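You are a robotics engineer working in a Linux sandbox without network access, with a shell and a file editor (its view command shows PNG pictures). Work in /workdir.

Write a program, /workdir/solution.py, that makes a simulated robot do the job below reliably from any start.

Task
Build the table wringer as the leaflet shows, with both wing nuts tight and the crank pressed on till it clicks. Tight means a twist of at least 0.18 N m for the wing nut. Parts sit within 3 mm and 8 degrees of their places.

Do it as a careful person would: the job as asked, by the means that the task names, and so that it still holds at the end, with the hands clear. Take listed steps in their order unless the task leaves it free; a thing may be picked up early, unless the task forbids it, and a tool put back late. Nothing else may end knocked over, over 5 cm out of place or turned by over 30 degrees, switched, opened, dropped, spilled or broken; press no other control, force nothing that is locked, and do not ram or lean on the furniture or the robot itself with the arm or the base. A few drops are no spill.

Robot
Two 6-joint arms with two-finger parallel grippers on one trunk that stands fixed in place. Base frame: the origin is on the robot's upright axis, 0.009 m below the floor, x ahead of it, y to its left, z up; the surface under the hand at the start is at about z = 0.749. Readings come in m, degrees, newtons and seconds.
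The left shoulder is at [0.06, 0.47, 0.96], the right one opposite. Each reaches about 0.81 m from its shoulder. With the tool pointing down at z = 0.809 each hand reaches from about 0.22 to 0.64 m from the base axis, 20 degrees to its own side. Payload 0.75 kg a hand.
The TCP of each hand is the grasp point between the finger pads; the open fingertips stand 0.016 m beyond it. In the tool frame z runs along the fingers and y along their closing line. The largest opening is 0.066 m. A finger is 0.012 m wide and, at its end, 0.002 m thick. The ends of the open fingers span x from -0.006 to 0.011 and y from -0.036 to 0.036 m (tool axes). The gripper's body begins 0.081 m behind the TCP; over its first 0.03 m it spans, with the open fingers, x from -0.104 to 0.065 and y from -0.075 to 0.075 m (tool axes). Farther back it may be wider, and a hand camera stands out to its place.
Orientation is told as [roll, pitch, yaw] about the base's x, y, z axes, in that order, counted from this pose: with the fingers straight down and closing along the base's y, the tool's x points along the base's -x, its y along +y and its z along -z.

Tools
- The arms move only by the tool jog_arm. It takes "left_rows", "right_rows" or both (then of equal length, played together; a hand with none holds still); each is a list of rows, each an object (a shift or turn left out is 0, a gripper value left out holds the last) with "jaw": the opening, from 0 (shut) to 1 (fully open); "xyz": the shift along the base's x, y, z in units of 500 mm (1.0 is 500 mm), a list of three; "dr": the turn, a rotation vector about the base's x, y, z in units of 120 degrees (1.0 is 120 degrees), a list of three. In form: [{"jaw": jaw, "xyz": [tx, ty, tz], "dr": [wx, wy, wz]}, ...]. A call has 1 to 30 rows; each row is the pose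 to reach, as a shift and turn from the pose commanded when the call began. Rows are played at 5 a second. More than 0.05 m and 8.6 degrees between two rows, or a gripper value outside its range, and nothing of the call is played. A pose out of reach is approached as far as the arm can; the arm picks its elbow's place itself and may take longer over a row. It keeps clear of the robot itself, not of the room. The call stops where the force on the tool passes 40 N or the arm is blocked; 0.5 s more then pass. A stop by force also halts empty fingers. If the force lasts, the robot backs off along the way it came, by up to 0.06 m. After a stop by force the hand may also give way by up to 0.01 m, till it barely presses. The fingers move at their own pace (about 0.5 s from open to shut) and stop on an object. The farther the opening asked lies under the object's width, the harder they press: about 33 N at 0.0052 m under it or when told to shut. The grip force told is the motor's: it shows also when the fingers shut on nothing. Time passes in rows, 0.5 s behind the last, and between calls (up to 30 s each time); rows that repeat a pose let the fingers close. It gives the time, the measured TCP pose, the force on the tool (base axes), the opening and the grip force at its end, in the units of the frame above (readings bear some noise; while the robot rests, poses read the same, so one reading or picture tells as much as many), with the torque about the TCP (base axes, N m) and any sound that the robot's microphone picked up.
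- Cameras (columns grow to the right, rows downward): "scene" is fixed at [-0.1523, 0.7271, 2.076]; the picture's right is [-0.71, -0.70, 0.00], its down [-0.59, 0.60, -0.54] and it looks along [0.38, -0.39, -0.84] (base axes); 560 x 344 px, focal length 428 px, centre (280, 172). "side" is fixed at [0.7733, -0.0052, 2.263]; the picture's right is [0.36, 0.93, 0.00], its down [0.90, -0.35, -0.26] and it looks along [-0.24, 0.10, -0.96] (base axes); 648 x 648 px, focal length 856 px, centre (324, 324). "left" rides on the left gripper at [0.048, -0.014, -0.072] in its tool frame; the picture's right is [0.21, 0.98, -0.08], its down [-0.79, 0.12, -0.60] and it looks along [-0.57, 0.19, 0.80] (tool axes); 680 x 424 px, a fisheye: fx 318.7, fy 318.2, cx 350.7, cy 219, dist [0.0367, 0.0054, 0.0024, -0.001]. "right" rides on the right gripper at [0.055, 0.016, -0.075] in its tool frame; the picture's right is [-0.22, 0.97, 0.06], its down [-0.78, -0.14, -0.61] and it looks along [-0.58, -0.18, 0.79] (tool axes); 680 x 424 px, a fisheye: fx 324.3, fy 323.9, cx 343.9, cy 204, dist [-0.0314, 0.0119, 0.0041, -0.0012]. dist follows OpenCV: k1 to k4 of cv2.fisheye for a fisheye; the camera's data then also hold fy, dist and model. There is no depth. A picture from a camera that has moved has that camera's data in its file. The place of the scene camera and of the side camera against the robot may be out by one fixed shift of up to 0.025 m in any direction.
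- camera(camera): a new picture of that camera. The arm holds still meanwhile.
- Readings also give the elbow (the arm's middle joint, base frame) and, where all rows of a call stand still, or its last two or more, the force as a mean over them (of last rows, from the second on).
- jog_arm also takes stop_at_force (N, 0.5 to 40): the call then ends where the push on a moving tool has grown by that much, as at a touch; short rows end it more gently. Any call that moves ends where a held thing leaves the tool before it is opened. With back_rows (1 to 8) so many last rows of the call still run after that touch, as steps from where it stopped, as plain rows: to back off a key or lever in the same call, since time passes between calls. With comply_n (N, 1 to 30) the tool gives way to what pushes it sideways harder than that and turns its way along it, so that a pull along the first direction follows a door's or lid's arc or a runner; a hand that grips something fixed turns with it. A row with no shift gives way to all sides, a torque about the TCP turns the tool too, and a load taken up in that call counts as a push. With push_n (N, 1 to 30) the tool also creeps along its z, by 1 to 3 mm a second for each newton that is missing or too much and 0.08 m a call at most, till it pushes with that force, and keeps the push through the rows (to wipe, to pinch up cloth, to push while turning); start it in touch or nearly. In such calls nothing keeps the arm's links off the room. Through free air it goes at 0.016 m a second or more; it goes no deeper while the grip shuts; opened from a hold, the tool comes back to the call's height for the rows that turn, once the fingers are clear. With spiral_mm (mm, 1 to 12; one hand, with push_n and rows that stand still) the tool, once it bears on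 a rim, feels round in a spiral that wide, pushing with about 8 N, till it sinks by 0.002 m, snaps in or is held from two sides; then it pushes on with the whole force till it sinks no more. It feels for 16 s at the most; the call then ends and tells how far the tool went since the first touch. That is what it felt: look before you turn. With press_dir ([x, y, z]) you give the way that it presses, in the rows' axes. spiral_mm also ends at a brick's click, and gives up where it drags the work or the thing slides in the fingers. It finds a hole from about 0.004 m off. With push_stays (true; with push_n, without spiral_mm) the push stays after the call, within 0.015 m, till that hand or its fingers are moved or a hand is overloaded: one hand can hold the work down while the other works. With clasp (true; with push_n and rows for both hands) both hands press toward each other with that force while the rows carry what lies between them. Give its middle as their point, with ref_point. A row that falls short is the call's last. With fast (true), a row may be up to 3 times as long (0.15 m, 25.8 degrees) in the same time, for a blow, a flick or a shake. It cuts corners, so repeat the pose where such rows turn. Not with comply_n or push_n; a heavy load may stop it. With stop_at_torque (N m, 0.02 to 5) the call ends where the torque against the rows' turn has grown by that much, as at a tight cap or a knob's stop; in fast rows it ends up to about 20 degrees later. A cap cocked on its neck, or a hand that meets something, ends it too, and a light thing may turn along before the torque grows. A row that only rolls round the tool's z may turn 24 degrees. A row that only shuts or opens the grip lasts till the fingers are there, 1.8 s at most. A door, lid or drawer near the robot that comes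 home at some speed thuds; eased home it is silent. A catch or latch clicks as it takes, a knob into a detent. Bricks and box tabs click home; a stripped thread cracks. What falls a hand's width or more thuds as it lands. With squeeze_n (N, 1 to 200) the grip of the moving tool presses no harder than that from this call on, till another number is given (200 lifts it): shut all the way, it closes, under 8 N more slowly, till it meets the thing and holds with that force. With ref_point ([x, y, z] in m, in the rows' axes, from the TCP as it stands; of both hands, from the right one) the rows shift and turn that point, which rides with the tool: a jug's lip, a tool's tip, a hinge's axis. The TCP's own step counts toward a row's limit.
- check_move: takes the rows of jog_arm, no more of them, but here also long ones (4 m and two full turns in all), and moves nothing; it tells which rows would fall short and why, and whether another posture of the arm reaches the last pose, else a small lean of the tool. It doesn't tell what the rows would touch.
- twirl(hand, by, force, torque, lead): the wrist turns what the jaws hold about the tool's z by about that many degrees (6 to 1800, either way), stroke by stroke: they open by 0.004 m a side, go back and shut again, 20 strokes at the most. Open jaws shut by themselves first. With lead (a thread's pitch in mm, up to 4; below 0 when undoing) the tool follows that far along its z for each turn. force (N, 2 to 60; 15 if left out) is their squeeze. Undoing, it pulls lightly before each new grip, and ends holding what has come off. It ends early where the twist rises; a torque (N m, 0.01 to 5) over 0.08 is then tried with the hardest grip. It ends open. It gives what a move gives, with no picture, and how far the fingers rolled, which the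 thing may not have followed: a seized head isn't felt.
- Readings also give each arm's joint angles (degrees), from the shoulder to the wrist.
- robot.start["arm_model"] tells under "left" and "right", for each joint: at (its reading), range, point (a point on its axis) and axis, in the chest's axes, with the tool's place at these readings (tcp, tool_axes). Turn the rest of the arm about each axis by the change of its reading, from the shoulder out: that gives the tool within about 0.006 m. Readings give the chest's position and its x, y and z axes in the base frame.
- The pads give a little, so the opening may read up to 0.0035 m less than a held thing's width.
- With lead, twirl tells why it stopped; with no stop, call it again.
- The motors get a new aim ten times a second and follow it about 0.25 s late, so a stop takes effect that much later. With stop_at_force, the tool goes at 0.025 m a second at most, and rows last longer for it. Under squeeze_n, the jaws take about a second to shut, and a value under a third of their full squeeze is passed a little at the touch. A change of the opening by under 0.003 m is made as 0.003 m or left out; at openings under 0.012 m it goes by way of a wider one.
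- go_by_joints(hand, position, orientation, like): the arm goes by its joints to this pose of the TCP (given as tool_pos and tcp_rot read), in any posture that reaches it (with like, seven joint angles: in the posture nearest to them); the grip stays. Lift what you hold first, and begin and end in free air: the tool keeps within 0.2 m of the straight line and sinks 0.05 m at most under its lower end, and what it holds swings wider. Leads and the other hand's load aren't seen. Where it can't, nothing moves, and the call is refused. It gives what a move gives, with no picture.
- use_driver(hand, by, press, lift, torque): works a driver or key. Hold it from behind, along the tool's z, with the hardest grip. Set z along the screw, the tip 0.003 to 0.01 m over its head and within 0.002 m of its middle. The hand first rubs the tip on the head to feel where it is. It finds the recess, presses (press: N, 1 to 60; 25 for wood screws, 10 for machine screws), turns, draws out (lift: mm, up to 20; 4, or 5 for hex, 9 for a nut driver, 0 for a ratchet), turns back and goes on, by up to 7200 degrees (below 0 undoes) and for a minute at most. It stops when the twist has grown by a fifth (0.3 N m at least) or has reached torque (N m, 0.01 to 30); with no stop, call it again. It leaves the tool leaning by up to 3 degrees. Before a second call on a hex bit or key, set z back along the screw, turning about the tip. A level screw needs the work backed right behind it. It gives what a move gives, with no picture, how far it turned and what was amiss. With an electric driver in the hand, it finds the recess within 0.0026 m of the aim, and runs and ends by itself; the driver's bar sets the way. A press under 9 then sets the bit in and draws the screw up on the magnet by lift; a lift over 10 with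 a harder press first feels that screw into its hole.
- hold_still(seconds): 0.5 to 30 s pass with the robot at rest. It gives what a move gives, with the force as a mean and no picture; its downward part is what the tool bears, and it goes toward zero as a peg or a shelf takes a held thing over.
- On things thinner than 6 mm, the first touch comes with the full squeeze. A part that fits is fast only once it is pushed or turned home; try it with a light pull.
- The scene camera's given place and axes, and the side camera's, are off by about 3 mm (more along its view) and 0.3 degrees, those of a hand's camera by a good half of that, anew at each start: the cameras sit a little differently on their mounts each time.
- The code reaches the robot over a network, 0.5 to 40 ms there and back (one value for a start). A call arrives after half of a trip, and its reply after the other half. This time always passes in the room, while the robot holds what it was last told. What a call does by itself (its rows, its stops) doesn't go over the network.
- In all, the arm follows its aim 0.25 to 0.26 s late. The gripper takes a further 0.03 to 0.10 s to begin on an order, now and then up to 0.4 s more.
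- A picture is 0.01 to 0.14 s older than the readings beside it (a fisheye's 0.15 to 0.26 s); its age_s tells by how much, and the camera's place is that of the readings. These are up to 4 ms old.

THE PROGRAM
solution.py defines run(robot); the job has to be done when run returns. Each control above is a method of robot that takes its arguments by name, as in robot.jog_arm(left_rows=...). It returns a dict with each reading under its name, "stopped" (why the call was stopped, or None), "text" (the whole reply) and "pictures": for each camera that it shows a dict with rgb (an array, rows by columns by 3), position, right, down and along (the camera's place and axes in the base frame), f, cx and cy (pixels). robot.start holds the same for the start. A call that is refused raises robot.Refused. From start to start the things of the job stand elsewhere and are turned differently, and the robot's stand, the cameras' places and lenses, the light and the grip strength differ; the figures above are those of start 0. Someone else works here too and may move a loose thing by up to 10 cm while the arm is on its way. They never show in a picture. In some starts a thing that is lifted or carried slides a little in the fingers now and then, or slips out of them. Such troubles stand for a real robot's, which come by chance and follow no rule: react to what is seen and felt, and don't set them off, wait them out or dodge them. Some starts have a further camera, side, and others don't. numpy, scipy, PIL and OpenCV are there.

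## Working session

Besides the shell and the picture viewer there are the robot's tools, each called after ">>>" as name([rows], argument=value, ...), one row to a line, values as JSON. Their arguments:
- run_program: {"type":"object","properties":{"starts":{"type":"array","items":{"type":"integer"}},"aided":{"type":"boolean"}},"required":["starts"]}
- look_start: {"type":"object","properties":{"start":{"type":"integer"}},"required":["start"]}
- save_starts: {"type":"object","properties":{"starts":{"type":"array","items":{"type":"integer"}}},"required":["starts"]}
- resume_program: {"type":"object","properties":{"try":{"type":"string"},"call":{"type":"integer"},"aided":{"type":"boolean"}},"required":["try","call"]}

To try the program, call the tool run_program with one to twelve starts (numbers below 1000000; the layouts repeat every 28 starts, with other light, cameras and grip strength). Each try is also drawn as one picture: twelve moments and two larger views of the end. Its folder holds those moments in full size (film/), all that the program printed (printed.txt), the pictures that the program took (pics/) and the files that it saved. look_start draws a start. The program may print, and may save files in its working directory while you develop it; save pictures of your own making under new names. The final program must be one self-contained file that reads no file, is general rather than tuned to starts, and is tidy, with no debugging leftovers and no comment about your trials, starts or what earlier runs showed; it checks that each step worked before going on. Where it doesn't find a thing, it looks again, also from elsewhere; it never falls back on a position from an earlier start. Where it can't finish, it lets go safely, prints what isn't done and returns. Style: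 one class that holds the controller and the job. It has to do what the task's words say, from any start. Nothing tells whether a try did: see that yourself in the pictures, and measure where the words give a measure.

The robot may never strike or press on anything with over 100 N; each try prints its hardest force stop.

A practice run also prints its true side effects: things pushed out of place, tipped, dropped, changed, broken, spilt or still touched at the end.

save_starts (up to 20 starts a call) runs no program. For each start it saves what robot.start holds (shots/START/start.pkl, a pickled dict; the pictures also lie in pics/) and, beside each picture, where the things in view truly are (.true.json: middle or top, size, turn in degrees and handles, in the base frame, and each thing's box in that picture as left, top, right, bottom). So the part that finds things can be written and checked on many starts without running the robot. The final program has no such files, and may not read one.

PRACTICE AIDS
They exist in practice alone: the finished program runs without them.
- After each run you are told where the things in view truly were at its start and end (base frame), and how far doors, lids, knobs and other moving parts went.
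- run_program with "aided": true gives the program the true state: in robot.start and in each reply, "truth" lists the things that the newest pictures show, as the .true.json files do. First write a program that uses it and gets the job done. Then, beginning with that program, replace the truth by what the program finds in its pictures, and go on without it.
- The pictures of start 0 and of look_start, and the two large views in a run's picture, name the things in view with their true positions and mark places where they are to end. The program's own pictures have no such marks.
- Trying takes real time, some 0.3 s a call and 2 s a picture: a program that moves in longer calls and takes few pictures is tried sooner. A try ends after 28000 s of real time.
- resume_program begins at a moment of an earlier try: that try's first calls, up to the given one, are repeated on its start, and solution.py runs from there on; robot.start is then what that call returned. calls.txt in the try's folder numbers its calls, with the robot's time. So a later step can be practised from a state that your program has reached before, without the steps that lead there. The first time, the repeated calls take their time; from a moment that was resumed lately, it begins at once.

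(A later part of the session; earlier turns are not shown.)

```bash
cd /workdir; ls; ls src dev; wc -l src/*; cat dev/mk; ls runs | tail -10
```

```text
__pycache__
dev
moves.txt
pics
runs
shots
solution.py
src
start0
dev:
a.png
b.png
base0.py
bel
c1.py
c2.py
c3.py
c4.py
c5.py
c6.py
c7.py
c8.py
c9.py
cal.py
cq
cr
ct.py
e1.py
e2.py
e3.py
e4.py
ed.py
exp.txt
fin.py
fs.py
fs2.py
fs3.py
harness.py
ids
kin.py
lg
lib.py
lo
m1.py
m2.py
m3.py
mk
moves.txt
n1.py
nz
o0.txt
o1.txt
obs18.pkl
off18.pkl
p1.py
p2.py
p7.py
p8.py
p9.py
pall
par
plan_view.py
pv
q10.py
q11.py
q16.py
q17.py
q18.py
q19.py
q20.py
q21.py
q22.py
q23.py
q24.py
q25.py
q26.py
q27.py
q28.py
q29.py
q3.py
q30.py
q31.py
q32.py
q33.py
q4.py
q5.py
q6.py
q7.py
q8.py
q9.py
replay.py
rs
sb
sl.py
sl2.py
t1.py
t10.py
t11.py
t12.py
t13.py
t14.py
t15.py
t16.py
t17.py
t18.py
t2.py
t20.py
t21.py
t3.py
t4.py
t5.py
t6.py
t7.py
t8.py
t9.py
tl
tv.py
tw
util.py
v1.py
x1.py
x2.py
x3.py
x4.py
x5.py
x6.py
x7.py
x8.py
x9.py
xb.py
xe.py
xm.py
xr.py
z1.py

src:
a_geom.py
b_shape.py
c_parts.py
d_arm.py
e_see.py
f_find.py
f_plan.py
f_tow.py
g_move.py
h_look.py
i_plan.py
j_handle.py
k_fasten.py
l_job.py
m_run.py
   145 src/a_geom.py
   144 src/b_shape.py
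   229 src/c_parts.py
   132 src/d_arm.py
   250 src/e_see.py
   240 src/f_find.py
   358 src/f_plan.py
    91 src/f_tow.py
   193 src/g_move.py
   370 src/h_look.py
    76 src/i_plan.py
   357 src/j_handle.py
   234 src/k_fasten.py
    86 src/l_job.py
     4 src/m_run.py
  2909 total
#!/bin/bash
# dev/mk tail.py : builds solution.py from src plus dev tails
cd /workdir; cat src/*.py "$@" > solution.py; python -m py_compile solution.py && python -m pyflakes solution.py 2>/dev/null | head
067_start156
068_start156
069_start156
070_start170
070_start172
070_start173
070_start177
070_start182
070_start190
070_start195
```

```bash
cd /workdir/src; cat a_geom.py b_shape.py c_parts.py
```

```text
"""Builds the table wringer with two soft arms, guided by the hand cameras."""
import time
from collections import defaultdict
from contextlib import suppress
from types import SimpleNamespace as Record

import cv2
import numpy as np
from scipy.ndimage import minimum_filter1d
from scipy.spatial import ConvexHull
from scipy.spatial.transform import Rotation

MM = 1e-3
SAME = np.eye(4)


# ---------------------------------------------------------------- rigid motions

def spin(vector):
    """Pose that turns about a rotation vector given in radians."""
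    out = np.eye(4)
    out[:3, :3] = cv2.Rodrigues(np.asarray(vector, float))[0]
    return out


def plane_turn(degrees, i, j):
    c, s = np.cos(np.radians(degrees)), np.sin(np.radians(degrees))
    out = np.zeros((*np.shape(c), 4, 4)) + SAME
    out[..., i, i], out[..., i, j], out[..., j, i], out[..., j, j] = c, -s, s, c
    return out


def rx(degrees):
    return plane_turn(degrees, 1, 2)


def ry(degrees):
    return plane_turn(degrees, 2, 0)


def rz(degrees):
    return plane_turn(degrees, 0, 1)


def shift(x=0.0, y=0.0, z=0.0):
    out = np.zeros((*np.broadcast(x, y, z).shape, 4, 4)) + SAME
    out[..., 0, 3], out[..., 1, 3], out[..., 2, 3] = x, y, z
    return out


def inv(pose):
    out = np.eye(4)
    out[:3, :3] = pose[:3, :3].T
    out[:3, 3] = -pose[:3, 3] @ pose[:3, :3]
    return out


def apply(pose, points):
    return np.asarray(points) @ pose[:3, :3].T + pose[:3, 3]


def apply_each(poses, points):
    return points @ np.swapaxes(poses[..., :3, :3], -1, -2) + poses[..., None, :3, 3]


def nudge(step):
    """Pose from six numbers: a shift and a rotation vector."""
    out = spin(step[3:])
    out[:3, 3] = step[:3]
    return out


def gap(pose, origin):
    """Shift and rotation vector, in the outer axes, that lead from origin to pose."""
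    turn = Rotation.from_matrix(pose[:3, :3] @ origin[:3, :3].T).as_rotvec()
    return np.concatenate([pose[:3, 3] - origin[:3, 3], turn])


def moved(origin, step):
    """The pose that lies a gap away from origin."""
    out = spin(step[3:]) @ origin
    out[:3, 3] = origin[:3, 3] + step[:3]
    return out


def norm(vector):
    return np.linalg.norm(vector, axis=-1)


def unit(vector):
    vector = np.asarray(vector, float)
    return vector / (norm(vector)[..., None] + 1e-12)


def heading(vector):
    return float(np.degrees(np.arctan2(vector[1], vector[0])))


def wrap(degrees, period=360.0):
    return (degrees + period / 2) % period - period / 2


def angle(a, b):
    return float(np.degrees(np.arccos(np.clip(unit(a) @ unit(b), -1, 1))))


# ---------------------------------------------------------------- cameras

def project(lens, points):
    """Pixels of points given in the camera's frame."""
    x, y, z = points[..., 0], points[..., 1], points[..., 2]
    if lens.dist is None:
        gain = 1 / np.maximum(z, 1e-6)
    else:
        r = np.hypot(x, y) + 1e-12
        t = np.arctan2(r, z)
        t2, k = np.minimum(t * t, 2.0), lens.dist
        gain = t * (1 + t2 * (k[0] + t2 * (k[1] + t2 * (k[2] + t2 * k[3])))) / r
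    return np.stack([lens.cx + lens.fx * x * gain, lens.cy + lens.fy * y * gain], -1)


def rays(lens, pixels):
    """Unit rays, in the camera's frame, through pixels."""
    pixels = np.asarray(pixels, float)
    x, y = (pixels[..., 0] - lens.cx) / lens.fx, (pixels[..., 1] - lens.cy) / lens.fy
    if lens.dist is None:
        return unit(np.stack([x, y, np.ones_like(x)], -1))
    r = np.hypot(x, y) + 1e-12
    t, k = r, lens.dist
    for _ in range(6):
        t2 = t * t
        t = r / (1 + t2 * (k[0] + t2 * (k[1] + t2 * (k[2] + t2 * k[3]))))
    return np.stack([np.sin(t) * x / r, np.sin(t) * y / r, np.cos(t)], -1)


def camera_of(picture):
    """Lens and pose of the camera that took a picture."""
    lens = Record(fx=picture["f"], fy=picture.get("fy", picture["f"]), cx=picture["cx"] - 0.5,
                  cy=picture["cy"] - 0.5, dist=picture.get("dist"))
    u, _, vt = np.linalg.svd(np.column_stack([picture[k] for k in ("right", "down", "along")]))
    pose = shift(*picture["position"])
    pose[:3, :3] = u @ vt
    return lens, pose


# ---------------------------------------------------------------- shapes made of convex solids

def solid(corners, paint, lines=(), cones=()):
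    planes = ConvexHull(corners).equations
    planes = planes[np.unique(np.round(planes, 5), axis=0, return_index=True)[1]]
    return Record(corners=np.array(corners, float), planes=planes, paint=paint,
                  lines=list(lines), cones=list(cones))


def loft(low, high, paint):
    """Convex solid between two polygons with matching corners."""
    low, high = np.array(low, float), np.array(high, float)
    lines = [*zip(low, np.roll(low, 1, 0)), *zip(high, np.roll(high, 1, 0)), *zip(low, high)]
    return solid(np.vstack([low, high]), paint, lines)


def prism(polygon, axis, low, high, paint):
    polygon = np.array(polygon, float)
    return loft(np.insert(polygon, axis, low, 1), np.insert(polygon, axis, high, 1), paint)


def box(x0, x1, y0, y1, z0, z1, paint):
    return prism([(x0, y0), (x1, y0), (x1, y1), (x0, y1)], 2, z0, z1, paint)


def circle(centre, axis, radius, count):
    a = np.arange(count) * 2 * np.pi / count
    return centre + np.insert(radius * np.column_stack([np.cos(a), np.sin(a)]), axis, 0, 1)


def lathe(origin, axis, profile, paint):
    """Convex solid of revolution; its profile is made of (height, radius) pairs."""
    along = np.eye(3)[axis]
    count = round(8 * max(radius for _, radius in profile) ** 0.5)
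    lines = []
    for height, radius in (profile[0], profile[-1]):
        ring = circle(origin + height * along, axis, radius, count)
        lines += zip(ring, np.roll(ring, 1, 0))
    cones = [(origin + h0 * along, origin + h1 * along, r0, r1)
             for (h0, r0), (h1, r1) in zip(profile, profile[1:])]
    corners = np.vstack([circle(origin + h * along, axis, r, count) for h, r in profile])
    return solid(corners, paint, lines, cones)


def shape(solids, scale, step=2.0):
    """Joins solids given in millimetres and samples their edges every step millimetres."""
    size = scale * MM
    points, tangents, rims = [], [], []
    for item in solids:
        for a, b in item.lines:
            count = max(1, round(norm(b - a) / step))
            points += [a + (b - a) * (i + 0.5) / count for i in range(count)]
            tangents += [unit(b - a)] * count
        for a, b, r0, r1 in item.cones:
            count = round(norm(b - a) / step)
            for t in (np.arange(count) + 0.5) / max(count, 1):
                rims.append([*((a + (b - a) * t) * size), *unit(b - a),
                             (r0 + (r1 - r0) * t) * size, (r1 - r0) / norm(b - a)])
    corners = np.vstack([item.corners for item in solids]) * size
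    low, high = corners.min(0), corners.max(0)
    return Record(points=np.array(points) * size, tangents=np.array(tangents),
                  rims=np.array(rims).reshape(-1, 8), corners=corners, low=low, high=high,
                  centre=(low + high) / 2, radius=norm(high - low) / 2,
                  planes=np.vstack([item.planes for item in solids]) * [1, 1, 1, size],
                  starts=np.cumsum([0] + [len(item.planes) for item in solids[:-1]]),
                  paints=np.array([PAINTS.index(item.paint) for item in solids]))


def cast(form, eye, directions):
    """Distance to, and paint of, the first solid that each ray from eye meets."""
    distance, paint = np.full(len(directions), np.inf), np.zeros(len(directions), int)
    offset = form.centre - eye
    near = np.flatnonzero(offset @ offset - (directions @ offset) ** 2 < form.radius ** 2)
    if len(near):
        slope = (directions[near] @ form.planes[:, :3].T + 1e-12).astype(np.float32)
        t = -(form.planes[:, :3] @ eye + form.planes[:, 3]).astype(np.float32) / slope
        enter = np.maximum.reduceat(np.where(slope < 0, t, 0), form.starts, 1)
        leave = np.minimum.reduceat(np.where(slope > 0, t, np.inf), form.starts, 1)
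        enter[enter >= leave] = np.inf
        distance[near], paint[near] = enter.min(1), form.paints[enter.argmin(1)]
    return distance, np.where(np.isfinite(distance), paint, 0)


def cast_all(bodies, directions):
    """As cast, from a camera, for (shape, pose in the camera's frame) pairs."""
    distance, paint = np.full(len(directions), np.inf), np.zeros(len(directions), int)
    for form, pose in bodies:
        far, colour = cast(form, inv(pose)[:3, 3], directions @ pose[:3, :3])
        paint, distance = np.where(far < distance, colour, paint), np.minimum(far, distance)
    return distance, paint


def contour(form, eye):
    """Points and tangents of the sharp edges and of the round solids' outlines seen from eye."""
    points, tangents = [form.points], [form.tangents]
    centre, axis, radius, slope = np.split(form.rims, [3, 6, 7], 1)
    height = ((eye - centre) * axis).sum(1, keepdims=True)
    across = eye - centre - height * axis
    cosine = (radius + slope * height) / (norm(across)[:, None] + 1e-9)
    exists = np.abs(cosine[:, 0]) < 0.95
    sine = np.sqrt(np.clip(1 - cosine ** 2, 0, 1))
    for side in (1, -1):
        out = unit(across) * cosine + side * np.cross(axis, unit(across)) * sine
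        points.append((centre + radius * out)[exists])
        tangents.append(unit(axis + slope * out)[exists])
    return np.vstack(points), np.vstack(tangents)


def outline(view, form, pose, others=(), spacing=3.0):
    """The edge points of a shape that show in a view, with the paints on both their sides."""
    points, tangents = contour(form, inv(pose)[:3, 3])
    seen = apply(pose, points)
    pixels = project(view.lens, seen)
    along = project(view.lens, apply(pose, points + 1e-4 * tangents)) - pixels
    keep = sample(view.clear, pixels) > 0.9
    keep &= norm(along) * norm(seen) > 0.25e-4 * view.lens.fx
    index = np.flatnonzero(keep)
    bodies = [(form, pose), *others]
    index = index[cast_all(bodies, unit(seen[index]))[0] > norm(seen[index]) - 0.4 * MM]
    cell = np.column_stack([pixels[index] // spacing, np.abs(unit(along[index]))[:, 0] > 0.7])
    index = index[np.unique(cell @ [4096, 2, 1], return_index=True)[1]]
    normals = unit(along[index]) @ [[0, 1], [-1, 0]]
    beside = pixels[index] + np.array([-3, -1.8, -0.6, 0.6, 1.8, 3])[:, None, None] * normals
    beams = rays(view.lens, beside.reshape(-1, 2))
    distance, paint = cast_all(bodies, beams)
    paint = paint.reshape(6, -1)
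    chords = unit(np.diff((beams * np.minimum(distance, 9.0)[:, None]).reshape(6, -1, 3), axis=0))
    smooth = (chords[1:] * chords[:-1]).sum(2) > 0.97
    crease = smooth[0] & smooth[3] & ~(smooth[1] & smooth[2]) & (paint[2] > 0)
    real = (paint[0] == paint[2]) & (paint[3] == paint[5]) & ((paint[2] != paint[3]) | crease)
    index = index[real]
    return Record(index=index, points=points[index], tangents=tangents[index],
                  pixels=pixels[index], normals=normals[real], paints=paint[2:4][:, real])


def sample(image, pixels):
    """Bilinear samples of an image; zero outside it."""
    flat = pixels.reshape(-1, 2).astype(np.float32)
    count = len(flat)
    flat = np.pad(flat, ((0, 1024 - count % 1024), (0, 0))).reshape(-1, 1024, 2)
    out = cv2.remap(image, flat, None, cv2.INTER_LINEAR)
    return out.reshape(-1, *image.shape[2:])[:count].reshape(pixels.shape[:-1] + image.shape[2:])



# ---------------------------------------------------------------- the kit, in millimetres

PAINTS = ["none", "table", "green", "steel", "wood", "brass", "red", "cream", "grey", "white",
          "black", "mirror", "bore"]
SIDES = (1, -1)
CHEEK, STUD = 135.0, 21.5   # the slotted cheeks along the frame's x, their studs along its y
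POST_TOP, STUD_TOP, SLOT_FLOOR, AXIS, HUB_END = 179.7, 206.0, 60.0, 81.5, 186.5
WEIGHTS = {"cream roller": 5.3, "grey roller": 5.2, "bar": 4.4, "brass block": 1.7, "crank": 0.8}   # N


def frame_solids():
    solids = [box(-155, 155, -68, 68, 0, 7, "green")]
    for end in SIDES:
        x0, x1 = end * CHEEK - 10, end * CHEEK + 10
        solids += [box(end * 101.5, end * 104.5, -49.5, 49.5, 7, 13, "green"),
                   box(-101.5, 101.5, end * 46.5, end * 49.5, 7, 13, "green"),
                   prism([(-62, 7), (62, 7), (31, 40), (-31, 40)], 0, x0, x1, "green"),
                   box(x0, x1, -6.75, 6.75, 40, SLOT_FLOOR, "green"),
                   lathe((end * CHEEK, STUD, 0), 2,
                         [(POST_TOP, 3), (STUD_TOP - 1, 3), (STUD_TOP, 2)], "steel")]
        for s in SIDES:
            post = [(s * 6.75, 40), (s * 31, 40), (s * 31, 156), (s * 13, 156), (s * 6.75, 148)]
            solids += [prism(post, 0, x0, x1, "green"),
                       box(x0, x1, s * 13, s * 31, 156, POST_TOP, "green")]
    return solids


def pan_solids():
    def ring(x, y, c):
        half = [(x, y - c), (x - c, y), (c - x, y), (-x, y - c)]
        return half + [(-a, -b) for a, b in half]
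    outer, inner = ring(100, 45, 3.5), ring(97.5, 42.5, 2.5)
    walls = [prism([outer[i - 1], outer[i], inner[i], inner[i - 1]], 2, 0, 18, "white")
             for i in range(8)]
    return [prism(inner, 2, 0, 2, "white"), *walls]


def bearing_solids():
    ears = [box(a * 11.2, a * 15.7, b * 6, b * 17, 0, 20, "wood") for a in SIDES for b in SIDES]
    return [box(-15.7, 15.7, -6, 6, 0, 15.5, "wood"), *ears]


def roller_solids(paint, reach):
    return [lathe((0, 0, 0), 0, [(-109, 20), (109, 20)], paint),
            lathe((0, 0, 0), 0, [(-156, 5), (-109, 5)], "steel"),
            lathe((0, 0, 0), 0, [(109, 5), (reach, 5)], "steel")]


def block_solids():
    flanges = [box(s * 11.2, s * 15.7, -17, 17, 0, 34.5, "brass") for s in SIDES]
    return [box(-11, 11, -6, 6, 0, 34.5, "brass"), *flanges,
            lathe((0, 0, 0), 2, [(34.5, 3), (46, 3)], "brass")]


def tube(radius, bore, height, paint):
    return [lathe((0, 0, 0), 2, [(0, radius), (height, radius)], paint),
            lathe((0, 0, 0), 2, [(-0.05, bore), (height + 0.05, bore)], "bore")]


def bar_solids(z=0):
    solids = [box(-115, 115, -16, 16, z, z + 14, "green")]
    for end in SIDES:
        solids += [box(end * 115, end * 155, -31, 31, z, z + 14, "green"),
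                   lathe((end * CHEEK, STUD, z), 2, [(13, 4.25), (14.05, 4.25)], "black")]
    return solids


def nut_solids():
    wing = np.array([(6.5, 2.6), (12, 5.1), (18.8, 16.2), (18.6, 20.5), (13.8, 21.7), (6.5, 11.9)])
    wings = [prism(wing * (s, 1), 0, -1.85, 1.85, "mirror") for s in SIDES]
    return [*tube(7.85, 3.4, 12.5, "mirror"), *wings]


def crank_solids():
    return [lathe((0, 0, 0), 2, [(0, 13), (28, 13)], "green"), box(0, 64, -8, 8, 23, 28, "green"),
            lathe((56, 0, 0), 2, [(28, 8), (48, 10.5), (68, 11), (88, 8)], "red")]


def rest_solids():
    solids = [box(-130, 130, -4.2, 4.2, 0, 3, "wood")]
    for end in SIDES:
        solids.append(box(end * 130, end * 141, -58, 58, 0, 20, "wood"))
        solids += [box(end * 130, end * 141, y - 2.5, y + 2.5, 20, 28, "wood")
                   for y in (-47.5, -25, 25, 47.5)]
    return solids


def leaflet_solids():
    return [prism([(-98, 0), (98, 0), (59, 272)], 0, -215, 215, "white")]


def finger_solids(opening, knuckles=False):
    """The two fingers in the tool's frame; they toe in, so they hold with their tips."""
    def section(side, z, x0, x1, y0, y1):
        return [(x, side * (opening / 2 + y), z)
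                for x, y in ((x0, y0), (x1, y0), (x1, y1), (x0, y1))]
    solids = [loft(section(s, 16, -2.6, 7.6, 0, 2), section(s, -30, -18.8, 16.8, 4.5, 22), "black")
              for s in SIDES]
    if knuckles:
        for s in SIDES:
            middle = section(s, -44, -25, 26, 3, 31)
            solids += [loft(section(s, -30, -19, 17, 4, 22), middle, "black"),
                       loft(middle, section(s, -80, -37, 30, 3, 38), "black")]
    return solids


TIP = shift(2.5 * MM, 0, 12 * MM)   # where the fingertips hold, in the tool's frame
DOWN = np.diag([-1.0, 1.0, -1.0, 1.0])
LEANS = (0, 15, -15, 30, -30, 42, -42)


def pinches(point, across, width, leans=LEANS, seating=45, cost=0.0, room=7):
    """Grips at a point, closing along the y of across, from either side and at several leans.

    Those that lean by no more than seating also serve to put the part into the wringer.
    """
    return [Record(point=np.array(point, float), width=width, room=room, seats=abs(lean) <= seating,
                   turn=across @ ry(lean) @ rz(side) @ DOWN, cost=cost)
            for lean in leans for side in (0, 180)]


def sized(grips, scale):
    """Grips as tool poses in the part's axes, in metres."""
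    return [Record(pose=shift(*grip.point * scale * MM) @ grip.turn @ inv(TIP), seats=grip.seats,
                   width=grip.width * scale * MM, cost=grip.cost,
                   opening=(grip.width * scale + 2 * grip.room) * MM) for grip in grips]


def grips_for(name):
    about = (*LEANS, 52, -52, 90, -90, 132, -132)
    if name == "frame":
        return [grip for s in SIDES for grip in pinches((CHEEK, s * 19, 128), rz(90), 20, room=9)]
    if name == "pan":
        return [*(grip for x in (-16, 0, 16)
                  for grip in pinches((x, 43.8, 12), SAME, 2.5, seating=15, cost=abs(x) / 50)),
                *pinches((98.8, 0, 9), rz(90), 2.5, seating=-1, cost=4)]
    if "roller" in name:
        return [grip for x in (-9, 0, 9)
                for grip in pinches((x, 0, -6), SAME, 40, LEANS, 15, abs(x) / 20)]
    if name == "bar":
        return [grip for x in (-25, 0, 25) for slant in (0, 13, -13)
                for grip in pinches((x, 0, 9 if slant else 7.5), rx(slant), 32, room=6,
                                    seating=20 - abs(x), cost=(abs(x) + abs(slant)) / 6)]
    if name == "bearing":
        return [*pinches((0, 0, 10), rz(90), 31, about, 15),
                *pinches((13, 0, 10), SAME, 34, about, -1, 1.5)]
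    if name == "brass block":
        return [*pinches((0, 0, 22), rz(90), 31, about, 30),
                *pinches((13, 0, 20), SAME, 34, about, -1, 2)]
    if name == "buffer":
        return pinches((0, 0, 9.7), SAME, 21, about[:11], 15)
    if name == "wing nut":
        leans = (*LEANS[1:], *(s * lean for lean in (52, 65, 80, 95, 115, 135) for s in SIDES))
        return [*pinches((0, 0, 11), SAME, 36.5, (0,), room=6),
                *pinches((0, 0, 15.5), SAME, 36.5, leans, -1, room=6)]
    if name == "crank":
        hub = [(10, 0, (0, -20)), (8, 0, (15,)), (9, 15, (0, 20)), (7.5, 15, (27,)), (7, 15, (34,))]
        handle = [(62, roll, (0, 20, 35)) for roll in (0, 20, -20)]
        grips = [grip for s in SIDES
                 for x, width, cost, places in ((0, 26, 0, hub), (56, 21.7, 3, handle))
                 for z, roll, leans in places
                 for grip in pinches((x, 0, z), rz(-s * roll) @ rx(s * 90) @ rz(s * 90), width,
                                     leans, cost=cost, room=6)]
        for grip in grips:   # it goes on by its hub, with the hand leaning away from the wringer
            grip.seats = grip.point[0] == 0 and grip.turn[2, 2] < -0.4
        return grips
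    return []


def clamp_paths(scale):
    """From either side, the open tool's way astride the crank's cheek and hub.

    It ends with the inner fingertip on the shaft.
    """
    way = MM * np.array([(-5, -62, 28), (-5, -52, 22), (-5, -44, 16), (-5, -38, 12), (-5, -24, 9),
                         (0, -22, 8), (0, 2, 5), (0, 0, 0)])
    return np.array([shift(*(way * [1, side, 1] + np.array([CHEEK - 10, 0, 85.5]) * scale * MM).T)
                     @ rx(65 * side) @ ry(2) @ rz(-95 * side) @ DOWN
                     @ shift(2.6 * MM, side * OPEN / 2, -16 * MM) for side in SIDES])


def twins_of(name, period, scale):
    """The turns after which a thing looks and works the same."""
    twins = [rz(yaw) for yaw in range(0, 360, period)]
    if "roller" in name:
        twins = [twin @ rx(roll) for roll in (0, 14, -14, 28, -28) for twin in twins]
    if name == "buffer":
        twins += [shift(z=19.5 * MM * scale) @ rx(180) @ twin for twin in twins[::6]]
    return np.array(twins)


def make_kinds(scale):
    """The kinds of things at the kit's scale.

    A kind looks the same after a turn by its period about its z; it lies on the table in one of
    its lies, usually the first, with some wobble in height, roll and pitch. Its marks are the
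    solids that tell its two ends apart; its clarity is low if it may mirror the dark hand.
    """
    def kind(name, solids, count, period, turns=(SAME,), wobble=(1.5, 0.4, 0.4), raised=0, marks=()):
        small = max(norm(item.corners).max() for item in solids) < 60
        form, lies = shape(solids, scale, 1.5 if small else 4), []
        for turn in turns:
            corners = apply(turn, form.corners)
            middle = (corners.min(0) + corners.max(0)) / 2 * (not raised)
            lies.append(shift(*-middle[:2], raised * scale * MM - corners[:, 2].min()) @ turn)
        return name, Record(name=name, form=form, count=count, period=period, lies=lies,
                            wobble=wobble, small=small, grips=sized(grips_for(name), scale),
                            twins=twins_of(name, period, scale), weight=WEIGHTS.get(name, 0) * scale ** 3,
                            marks=shape(marks, scale, 1.5) if marks else None,
                            clarity=0.7 if name == "brass block" else 1)

    frame, bar = frame_solids(), bar_solids()
    return dict([
        kind("frame", frame, 1, 360, marks=[item for item in frame if item.paint == "steel"]),
        kind("leaflet", leaflet_solids(), 1, 360, wobble=(2, 2, 0.5)),
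        kind("bar", bar, 1, 360, marks=[item for item in bar if item.paint == "black"]),
        kind("grey roller", roller_solids("grey", 156), 1, 180, wobble=(3, 0.01, 1), raised=5),
        kind("pan", pan_solids(), 1, 180),
        kind("cream roller", roller_solids("cream", 180), 1, 360, wobble=(3, 0.01, 1), raised=5,
             marks=[lathe((0, 0, 0), 0, [(160, 5), (180, 5)], "steel")]),
        kind("rest", rest_solids(), 1, 180),
        kind("crank", crank_solids(), 1, 360, ry(4.5) @ rx(np.array([87.7, -87.7])), (1.5, 2, 2)),
        kind("buffer", tube(11, 4.3, 19.5, "red"), 2, 30, (SAME, ry(90))),
        kind("brass block", block_solids(), 2, 180, (SAME, rx(90), ry(90))),
        kind("bearing", bearing_solids(), 2, 180, (SAME, rx(90), ry(90), rx(180))),
        kind("wing nut", nut_solids(), 2, 180, (ry(95), SAME), (1.5, 8, 3)),
    ])
```

```bash
cd /workdir/src; cat d_arm.py e_see.py
```

```text
# ---------------------------------------------------------------- the arms

HANDS = ("left", "right")
SHOULDER = {"left": np.array([0.06, 0.47, 0.96]), "right": np.array([0.06, -0.47, 0.96])}
OUTWARD = {"left": 1, "right": -1}
UPPER_ARM, FOREARM, HAND, ELBOW_BEND = 0.3059, 0.3, 0.1997, 11.23
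JOINT_LOW = np.array([-100.0, -95, 24, -168, 14, -168])
JOINT_HIGH = np.array([100.0, 69, 165, 168, 121, 168])
OPEN = 66 * MM
PLAY = np.array([0.13, 0.65, 0.45, 0.22, 0.18, 0.12])   # degrees that friction holds a joint back
STIFFNESS = np.array([70, 330, 260, 77, 130, 8.0])      # N m for a radian
SHOULDER_TORQUE = 12.05                                 # N m
OWN_WEIGHTS = np.array([20.9, 12.9, 3.9])               # N that act at the end of each link


def forward(hand, joints):
    """Pose of the tool for six joint angles."""
    waist, shoulder, elbow, twist, pitch, roll = np.moveaxis(joints, -1, 0)
    return (shift(*SHOULDER[hand]) @ rz(waist) @ ry(shoulder + ELBOW_BEND) @ shift(z=UPPER_ARM)
            @ ry(elbow - ELBOW_BEND) @ shift(z=FOREARM) @ rz(twist) @ ry(pitch) @ rz(roll)
            @ shift(z=HAND))


def postures(hand, poses):
    """Joint angles that reach the poses; the elbow is straight where they are too far."""
    wrist = poses[..., :3, 3] - HAND * poses[..., :3, 2] - SHOULDER[hand]
    bend = np.arccos(np.clip((norm(wrist) ** 2 - UPPER_ARM ** 2 - FOREARM ** 2)
                             / (2 * UPPER_ARM * FOREARM), -1, 1))
    waist = np.arctan2(wrist[..., 1], wrist[..., 0])
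    lean = (np.arctan2(norm(wrist[..., :2]), wrist[..., 2])
            - np.arctan2(FOREARM * np.sin(bend), UPPER_ARM + FOREARM * np.cos(bend)))
    cw, sw, cf, sf = np.cos(waist), np.sin(waist), np.cos(lean + bend), np.sin(lean + bend)
    forearm = np.stack([cw * cf, sw * cf, -sf, -sw, cw, 0 * cw, cw * sf, sw * sf, cf], -1)
    m = forearm.reshape(*waist.shape, 3, 3) @ poses[..., :3, :3]
    joints = [waist, lean, bend, np.arctan2(m[..., 1, 2], m[..., 0, 2]),
              np.arccos(np.clip(m[..., 2, 2], -1, 1)), np.arctan2(m[..., 2, 1], -m[..., 2, 0])]
    return np.degrees(np.stack(joints, -1)) + [0, -ELBOW_BEND, ELBOW_BEND, 0, 0, 0]


def levers_of(hand, joints):
    """How far the fingertips move for a radian of each joint."""
    tips = (forward(hand, joints + np.vstack([np.zeros(6), np.eye(6) / 100])) @ TIP)[:, :3, 3]
    return (tips[1:] - tips[0]) / np.radians(0.01)


def payload(joints):
    """The weight at the tool that the shoulder can just lift."""
    _, shoulder, elbow, twist, pitch, _ = np.radians(np.moveaxis(joints, -1, 0))
    slope = shoulder + elbow
    spans = np.stack([UPPER_ARM * np.sin(shoulder + np.radians(ELBOW_BEND)), FOREARM * np.sin(slope),
                      HAND * (np.sin(slope) * np.cos(pitch) + np.cos(slope) * np.sin(pitch) * np.cos(twist))], -1)
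    return (SHOULDER_TORQUE - spans @ OWN_WEIGHTS) / np.maximum(spans.sum(-1), 0.1)


def leeway(joints):
    """Degrees left to the nearest joint limit."""
    return np.minimum(joints - JOINT_LOW, JOINT_HIGH - joints).min(-1)


def paced(hand, path, pace):
    """Postures along a path of postures, about pace apart, that start and end gently."""
    poses = forward(hand, path)
    steps = np.maximum(norm(np.diff(poses[:, :3, 3], axis=0)),
                       0.25 * norm(np.diff(poses[:, :3, :3], axis=0)).max(1))
    way = np.concatenate([[0], np.cumsum((steps + 1e-9) / pace)])
    ramp = np.minimum(1, 0.3 + 0.4 * np.arange(np.ceil(way[-1] + min(1.5, 2 * way[-1]))))
    marks = np.cumsum(np.minimum(ramp, ramp[::-1] ** 1.6))
    return np.column_stack([np.interp(marks / marks[-1] * way[-1], way, q) for q in path.T])


def read_tool(reply, hand):
    roll, pitch, yaw = reply[hand + "_tcp_rot"]
    return shift(*reply[hand + "_tool_pos"]) @ rz(yaw) @ ry(pitch) @ rx(roll) @ DOWN


def polar(hand, azimuth, radius, height, tilt=0.0, roll=0.0):
    """A tool pose given round the hand's shoulder; tilt leans the fingers outward."""
    return (shift(*SHOULDER[hand][:2]) @ rz(azimuth) @ shift(radius, 0, height) @ ry(-tilt)
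            @ rz(roll) @ DOWN)


# An arm's bias: six joint offsets and two tilts of its base in degrees, the base's shift in mm.
BIAS_SPREAD = np.array([1.5, 1.2, 1.2, 3, 2.5, 3, 0.6, 0.6, 4, 4, 3])


def stand(hand, bias):
    return (shift(*(SHOULDER[hand] + bias[8:] * MM)) @ rx(bias[6]) @ ry(bias[7])
            @ shift(*-SHOULDER[hand]))


def biased(hand, bias, joints):
    """Where the tool truly is when the joints read as given."""
    return stand(hand, bias) @ forward(hand, joints + bias[:6])


def solve(arm, poses):
    """What the joints read when the tool truly is at the poses."""
    return postures(arm.name, inv(stand(arm.name, arm.bias)) @ poses) - arm.bias[:6]


def adjust(sightings, start):
    """Both arms' biases, the table's height and the kit's scale that best explain the sightings.

    Each sighting is the pose, in a hand's camera, of a thing that stood still at its anchor.
    """
    anchors = list({id(item.anchor): item.anchor for item in sightings}.values())

    def errors(x):
        places = {id(anchor): shift(a * MM, b * MM, x[22] * MM - anchor[2, 3]) @ anchor @ rz(c)
                  for anchor, (a, b, c) in zip(anchors, x[24:].reshape(-1, 3))}
        out = []
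        for item in sightings:
            bias = x[:22].reshape(2, 11)[HANDS.index(item.hand)]
            seen = item.seen.copy()
            seen[:3, 3] *= x[23] / 100
            camera = biased(item.hand, bias, item.joints) @ item.mount
            out.append(item.weights @ gap(inv(camera) @ places[id(item.anchor)] @ inv(seen),
                                          np.eye(4)))
        return np.array(out), places[id(anchors[-1])]

    x = np.concatenate([start, np.zeros(3 * len(anchors))])
    usual = np.concatenate([np.zeros(22), [740, 100], np.zeros(3 * len(anchors))])
    firmness = np.concatenate([BIAS_SPREAD, BIAS_SPREAD, [10, 6], [100] * 3 * len(anchors)]) ** -2.0
    for width in (1000, 30, 12, 6, 4, 4, 4):
        error = errors(x)[0]
        slopes = np.array([(errors(x + 1e-3 * e)[0] - error).ravel() / 1e-3 for e in np.eye(len(x))])
        pull = slopes * np.repeat(1 / (1 + (norm(error) / width) ** 2), 6)
        x = x - np.linalg.solve(pull @ slopes.T + np.diag(firmness),
                                pull @ error.ravel() + firmness * (x - usual))
    return x[:24], errors(x)[1], norm(errors(x)[0])


# ---------------------------------------------------------------- seeing

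# A paint lies inside soft bounds on log red/green, log blue/green and log brightness, each
# counted from the table's; a bound is three factors and a constant.
TINTS = {
    "table": [(26, -23, 5.5, 4.7), (0, 16, 0.3, 6.2), (-17, -7, 1.2, 6.2)],
    "green": [(-14, 4.5, -4, -1.7), (-25, -14.5, -1, -5.3)],
    "steel": [(-35, 16, -8.5, -4.4), (23, 11.5, -0.3, 5.9), (-11.5, 1, 3.4, 7.9)],
    "wood": [(-16, -7.5, -1.3, 4.2), (17, -15, -1.8, -2.9)],
    "brass": [(7.5, -20, 1.4, -5.3), (-14, -6.5, -2.6, 3.8)],
    "red": [(5, 4.5, 2, 5.6), (23, 13, -1.3, -6.4)],
    "cream": [(-61, 0, -7, -2.2), (2, -7, -7.4, 8), (22, -19, 8.8, 6.1)],
    "grey": [(-27, 5, -1.1, -3.1), (21, 18.5, 0.4, 6), (-24, 8, -18, -3.9)],
    "white": [(-33, 27, -4.3, -4.2), (41, -3, 4.7, 9.6), (-2, 0, 3.3, 7.7)],
    "black": [(0, 0, -5, -6)],
}
TINTS["mirror"] = TINTS["steel"]
FIELD_OF_VIEW = 62.0


def blur(image, width):
    return cv2.GaussianBlur(image, (0, 0), width)


def colours(rgb, softness=1.0):
    level = np.log(blur(rgb.astype(np.float32), softness) + 8)
    return level @ np.float32([[1, 0, 0], [-1, -1, 1], [0, 1, 0]])


def table_tint(pictures):
    """The commonest warm colour in a camera's pictures, which is the table's."""
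    u, v, level = np.vstack([colours(rgb, 2)[:250:3, ::3].reshape(-1, 3) for rgb in pictures]).T
    warm = (level > 4.2) & (level < 5.5) & (u - v > 0.2)
    counts, us, vs = np.histogram2d(u[warm], v[warm], 100, [(-0.3, 0.7), (-0.9, 0.1)])
    i, j = np.unravel_index(cv2.GaussianBlur(counts, (0, 0), 3).argmax(), counts.shape)
    like = warm & (np.hypot(u - us[i], v - vs[j]) < 0.1)
    return np.median([u[like], v[like], level[like]], axis=1)


def paint_odds(rgb, tint):
    """For each pixel and paint, from 0 to 255, how much it looks like that paint."""
    colour = colours(rgb) - np.float32(tint)
    like = (norm(colour[::4, ::4, :2]) < 0.08) & (np.abs(colour[::4, ::4, 2]) < 0.8)
    if like.mean() > 0.03:
        colour[..., 2] -= np.median(colour[::4, ::4, 2][like])
    odds = np.zeros((*rgb.shape[:2], len(PAINTS)), np.uint8)
    for name, bounds in TINTS.items():
        inside = [0.5 + 0.5 * np.tanh((colour @ b[:3] + b[3]) / 2) for b in np.float32(bounds)]
        odds[..., PAINTS.index(name)] = 255 * np.prod(inside, 0)
    odds[rgb.min(2) > 240, PAINTS.index("brass")] = 200   # glare
    return odds


def clear_field(lens, size, mount, opening):
    """One where a hand's camera looks past the fingers, else zero."""
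    beams = rays(lens, np.dstack(np.meshgrid(np.arange(1, size[1], 3), np.arange(1, size[0], 3))))
    fingers = shape(finger_solids(opening / MM, True), 1.0, 100)
    free = np.isinf(cast_all([(fingers, inv(mount))], beams.reshape(-1, 3))[0])
    free = free.reshape(beams.shape[:2]) & (beams[..., 2] > np.cos(np.radians(FIELD_OF_VIEW)))
    clear = cv2.resize(free.astype(np.float32), size[::-1])
    return cv2.erode(clear, np.ones((7, 7)), borderValue=0)


def odds_at(view, pixels, paints):
    height, width = view.clear.shape
    x, y = np.clip(pixels[..., 0] + 0.5, 0, width - 1), np.clip(pixels[..., 1] + 0.5, 0, height - 1)
    return view.odds[y.astype(int), x.astype(int), paints] / np.float32(255)


def support(view, edge, pixels, span):
    """How well, 0 to 1, the picture shows an outline's points at the given pixels."""
    if span not in view.blurred:
        image = blur(view.rgb.astype(np.float32), 0.6 * span)
        view.blurred[span] = np.log(image + 20)
    across, along = span * edge.normals, span * edge.normals @ [[0, 1], [-1, 0]]
    step, drift = (norm(sample(view.blurred[span], pixels + d) - sample(view.blurred[span], pixels - d))
                   for d in (across, along))
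    score = np.maximum(step - drift, 0) / (step + 0.12)
    if span < 2 and PAINTS.index("wood") in edge.paints:   # its faint edges vie with its soft shadow's
        ramp = norm(sample(view.blurred[span], pixels + 3 * across) - sample(view.blurred[span], pixels - 3 * across))
        score = score ** 0.75 * np.clip((step / (ramp + 1e-6) - 0.34) / 0.16, 0.1, 1)
    for side, paint, other in ((-1, *edge.paints), (1, *edge.paints[::-1])):
        odds = odds_at(view, pixels + side * (span + 1.5) * edge.normals,
                       np.where(paint > 0, paint, other))
        doubt = DOUBT[np.where(paint > 0, paint, other)]
        score = score * np.where(paint > 0, doubt + (1 - doubt) * odds,
                                 1 - (0.85 - 0.7 * doubt) * odds)
    return score * sample(view.clear, pixels)


DOUBT = np.array([{"wood": 0.6, "brass": 0.4, "steel": 0.3, "cream": 0.55, "white": 0.3,
                   "black": 0.3, "mirror": 0.8, "bore": 1}.get(name, 0.1) for name in PAINTS])


def nearest_edges(view, edge, reach):
    """For each outline point, the likeliest edge within reach pixels across it, and its weight."""
    offsets = np.arange(-reach - 1, reach + 1.01, 0.5)
    pixels = edge.pixels + offsets[:, None, None] * edge.normals
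    light = sample(view.light, pixels)
    slope = norm(light[2:] - light[:-2])
    before, here, after = slope[:-2], slope[1:-1], slope[2:]
    weight = support(view, edge, pixels[2:-2], 1.2) * ((here >= before) & (here > after))
    offsets = offsets[2:-2, None] + 0.25 * (after - before) / np.maximum(
        2 * here - before - after, 1e-9)
    best = (weight * np.exp(-np.square(offsets / reach))).argmax(0), np.arange(len(edge.pixels))
    return edge.pixels + np.clip(offsets[best], -99, 99)[:, None] * edge.normals, weight[best]


def displaced(prior, steps, points):
    """Points of the outer frame after small motions about the prior's pivot, in its axes."""
    local = apply(inv(prior.pivot), points)
    turns = Rotation.from_rotvec(steps[:, 3:]).as_matrix()
    return apply(prior.pivot, local @ turns.transpose(0, 2, 1) + steps[:, None, :3])


def expect(form, pose, slack, axes=np.eye(4), about=None):
    """A prior for a fit; slack holds millimetres along and degrees about the given axes."""
    pivot = axes.copy()
    pivot[:3, 3] = apply(pose, form.centre) if about is None else about
    return Record(form=form, pose=pose, pivot=pivot,
                  spread=np.array(slack, float) * np.repeat([MM, np.pi / 180], 3))


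def stepped(prior, step):
    return prior.pivot @ nudge(step) @ inv(prior.pivot) @ prior.pose


def edges_in(view, form, pose, others, spacing=3.0):
    back = inv(view.pose)
    return outline(view, form, back @ pose, [(f, back @ p) for f, p in others], spacing)


def pixels_after(view, prior, edge, steps):
    points = displaced(prior, steps, apply(prior.pose, edge.points))
    return project(view.lens, apply(inv(view.pose), points))


def hunt(view, prior, others=(), count=1200):
    """Tries many poses round the prior, ever closer to the best; gives the step to that one."""
    best, dice = np.zeros(6), np.random.default_rng(0)
    for narrow, span in ((1.2, 4.0), (0.45, 2.5), (0.15, 1.2)):
        edge = edges_in(view, prior.form, stepped(prior, best), others)
        if len(edge.pixels) < 8:
            break
        some = dice.permutation(len(edge.pixels))[:120]
        edge = Record(points=edge.points[some], normals=edge.normals[some],
                      paints=edge.paints[:, some])
        steps = best + np.vstack([np.zeros(6), dice.normal(size=(count, 6))]) * prior.spread * narrow
        score = support(view, edge, pixels_after(view, prior, edge, steps), span).mean(1)
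        best = steps[(score - 0.002 * np.square(steps / prior.spread).sum(1)).argmax()]
        count = count // 2
    return best


def fit(views, prior, others=(), step=np.zeros(6), reaches=(6, 3, 2)):
    """Draws a shape's outline onto the pictures' edges; tells the pose and how well it shows."""
    probes = np.vstack([np.zeros(6), 1e-5 * np.eye(6)])
    firmness = np.diag(prior.spread ** -2.0)
    for reach in reaches:
        found = []
        for view in views:
            edge = edges_in(view, prior.form, stepped(prior, step), others)
            if len(edge.pixels) > 3:
                found.append((view, edge, *nearest_edges(view, edge, reach)))
        if not found:
            return Record(pose=prior.pose, score=0.0, weakest=0.0, count=0, firmness=firmness)
        weight, width = np.concatenate([item[3] for item in found]), max(reach / 4, 0.5)
        for _ in range(4):
            errors = np.hstack([((pixels_after(view, prior, edge, step + probes) - target)
                                 * edge.normals).sum(2) for view, edge, target, _ in found])
            slopes, errors = (errors[1:] - errors[0]) / 1e-5, errors[0]
            pull = slopes * weight / (width ** 2 + errors ** 2) / 4
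            step = step - np.linalg.solve(pull @ slopes.T + firmness,
                                          pull @ errors + firmness @ step)
    met, telling = weight * np.exp(-0.5 * errors ** 2), np.square(unit(slopes[:3].T).T[:2])
    return Record(pose=stepped(prior, step), score=met.sum() / (len(met) + 5), count=len(met),
                  weakest=((telling @ met + 0.5) / (telling.sum(1) + 2)).min(),
                  firmness=pull @ slopes.T + firmness)


def track(view, prior, others=(), count=1200):
    return fit([view], prior, others, hunt(view, prior, others, count))


def merit(found):
    return found.score + found.weakest


def probe_of(form, lie):
    """Points inside a shape that lies on the table, their paints, and a ring of points round it."""
    dice = np.random.default_rng(0)
    points = dice.uniform(form.low, form.high, (3000, 3))
    depth = np.maximum.reduceat(points @ form.planes[:, :3].T + form.planes[:, 3], form.starts, 1)
    inside = np.flatnonzero(depth.min(1) < 0)[:60 if form.radius > 0.05 else 16]
    corners = apply(lie, form.corners)
    hull = corners[ConvexHull(corners[:, :2]).vertices, :2]
    hull = np.vstack([hull, hull[:1]])
    way = np.concatenate([[0], np.cumsum(norm(np.diff(hull, axis=0)))])
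    marks = np.linspace(0, way[-1], len(inside) * 2 // 3, endpoint=False)
    ring = np.column_stack([np.interp(marks, way, hull[:, i]) for i in range(2)])
    ring += 0.014 * unit(np.roll(ring, -1, 0) - np.roll(ring, 1, 0)) @ [[0, -1], [1, 0]]
    height = min(apply(lie, form.centre)[2], 0.025)
    return Record(inside=apply(lie, points[inside]), paints=form.paints[depth[inside].argmin(1)],
                  ring=np.insert(ring, 2, height, 1))


def likeness(views, points, paints):
    """Mean odds, over the views that show them, that points bear the given paints."""
    total = weights = 0.0
    for view in views:
        seen = apply(inv(view.pose), points)
        pixels = project(view.lens, seen)
        weight = sample(view.clear, pixels) * np.minimum(0.4 / norm(seen), 1.3) ** 3
        total, weights = total + weight * odds_at(view, pixels, paints), weights + weight
    return (total + 0.015) / (weights + 0.05)


def sweep(views, form, lie, spots, yaws, most):
    """The poses, among spots on the table and yaws, where a shape's paints show best."""
    probe = probe_of(form, lie)
    middle = norm(probe.inside[:, :2]).argmin()
    paint = np.bincount(probe.paints).argmax()
    hint = likeness(views, spots + [0, 0, probe.inside[middle, 2]], probe.paints[middle])
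    spots = spots[np.argsort(-hint)[:min(900, max(1, (hint > 0.35).sum()))]]
    scores = np.array([
        likeness(views, spots[:, None] + apply(rz(yaw), probe.inside), probe.paints).mean(1)
        - 0.7 * likeness(views, spots[:, None] + apply(rz(yaw), probe.ring), paint).mean(1)
        for yaw in yaws])
    found = []
    while len(found) < most and scores.max() > -1:
        i, j = np.unravel_index(scores.argmax(), scores.shape)
        found.append(Record(pose=shift(*spots[j]) @ rz(yaws[i]) @ lie, score=scores[i, j]))
        scores[:, norm(spots - spots[j]) < 0.025] = -1
    return found


def best_views(views, form, pose, others, count):
    """The views that show most of a shape, and from nearest."""
    points = apply(pose, form.points[::max(1, len(form.points) // 40)])

    def worth(view):
        seen = apply(inv(view.pose), points)
        front = cast_all([(f, inv(view.pose) @ p) for f, p in others], unit(seen))[0] > norm(seen)
        shown = sample(view.clear, project(view.lens, seen)) * front
        return shown.mean() ** 2 / norm(seen).mean() ** 2

    ranked = sorted(((worth(view), i) for i, view in enumerate(views)), reverse=True)[:count]
    return [views[i] for value, i in ranked if value > 0.3 * ranked[0][0]]
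```

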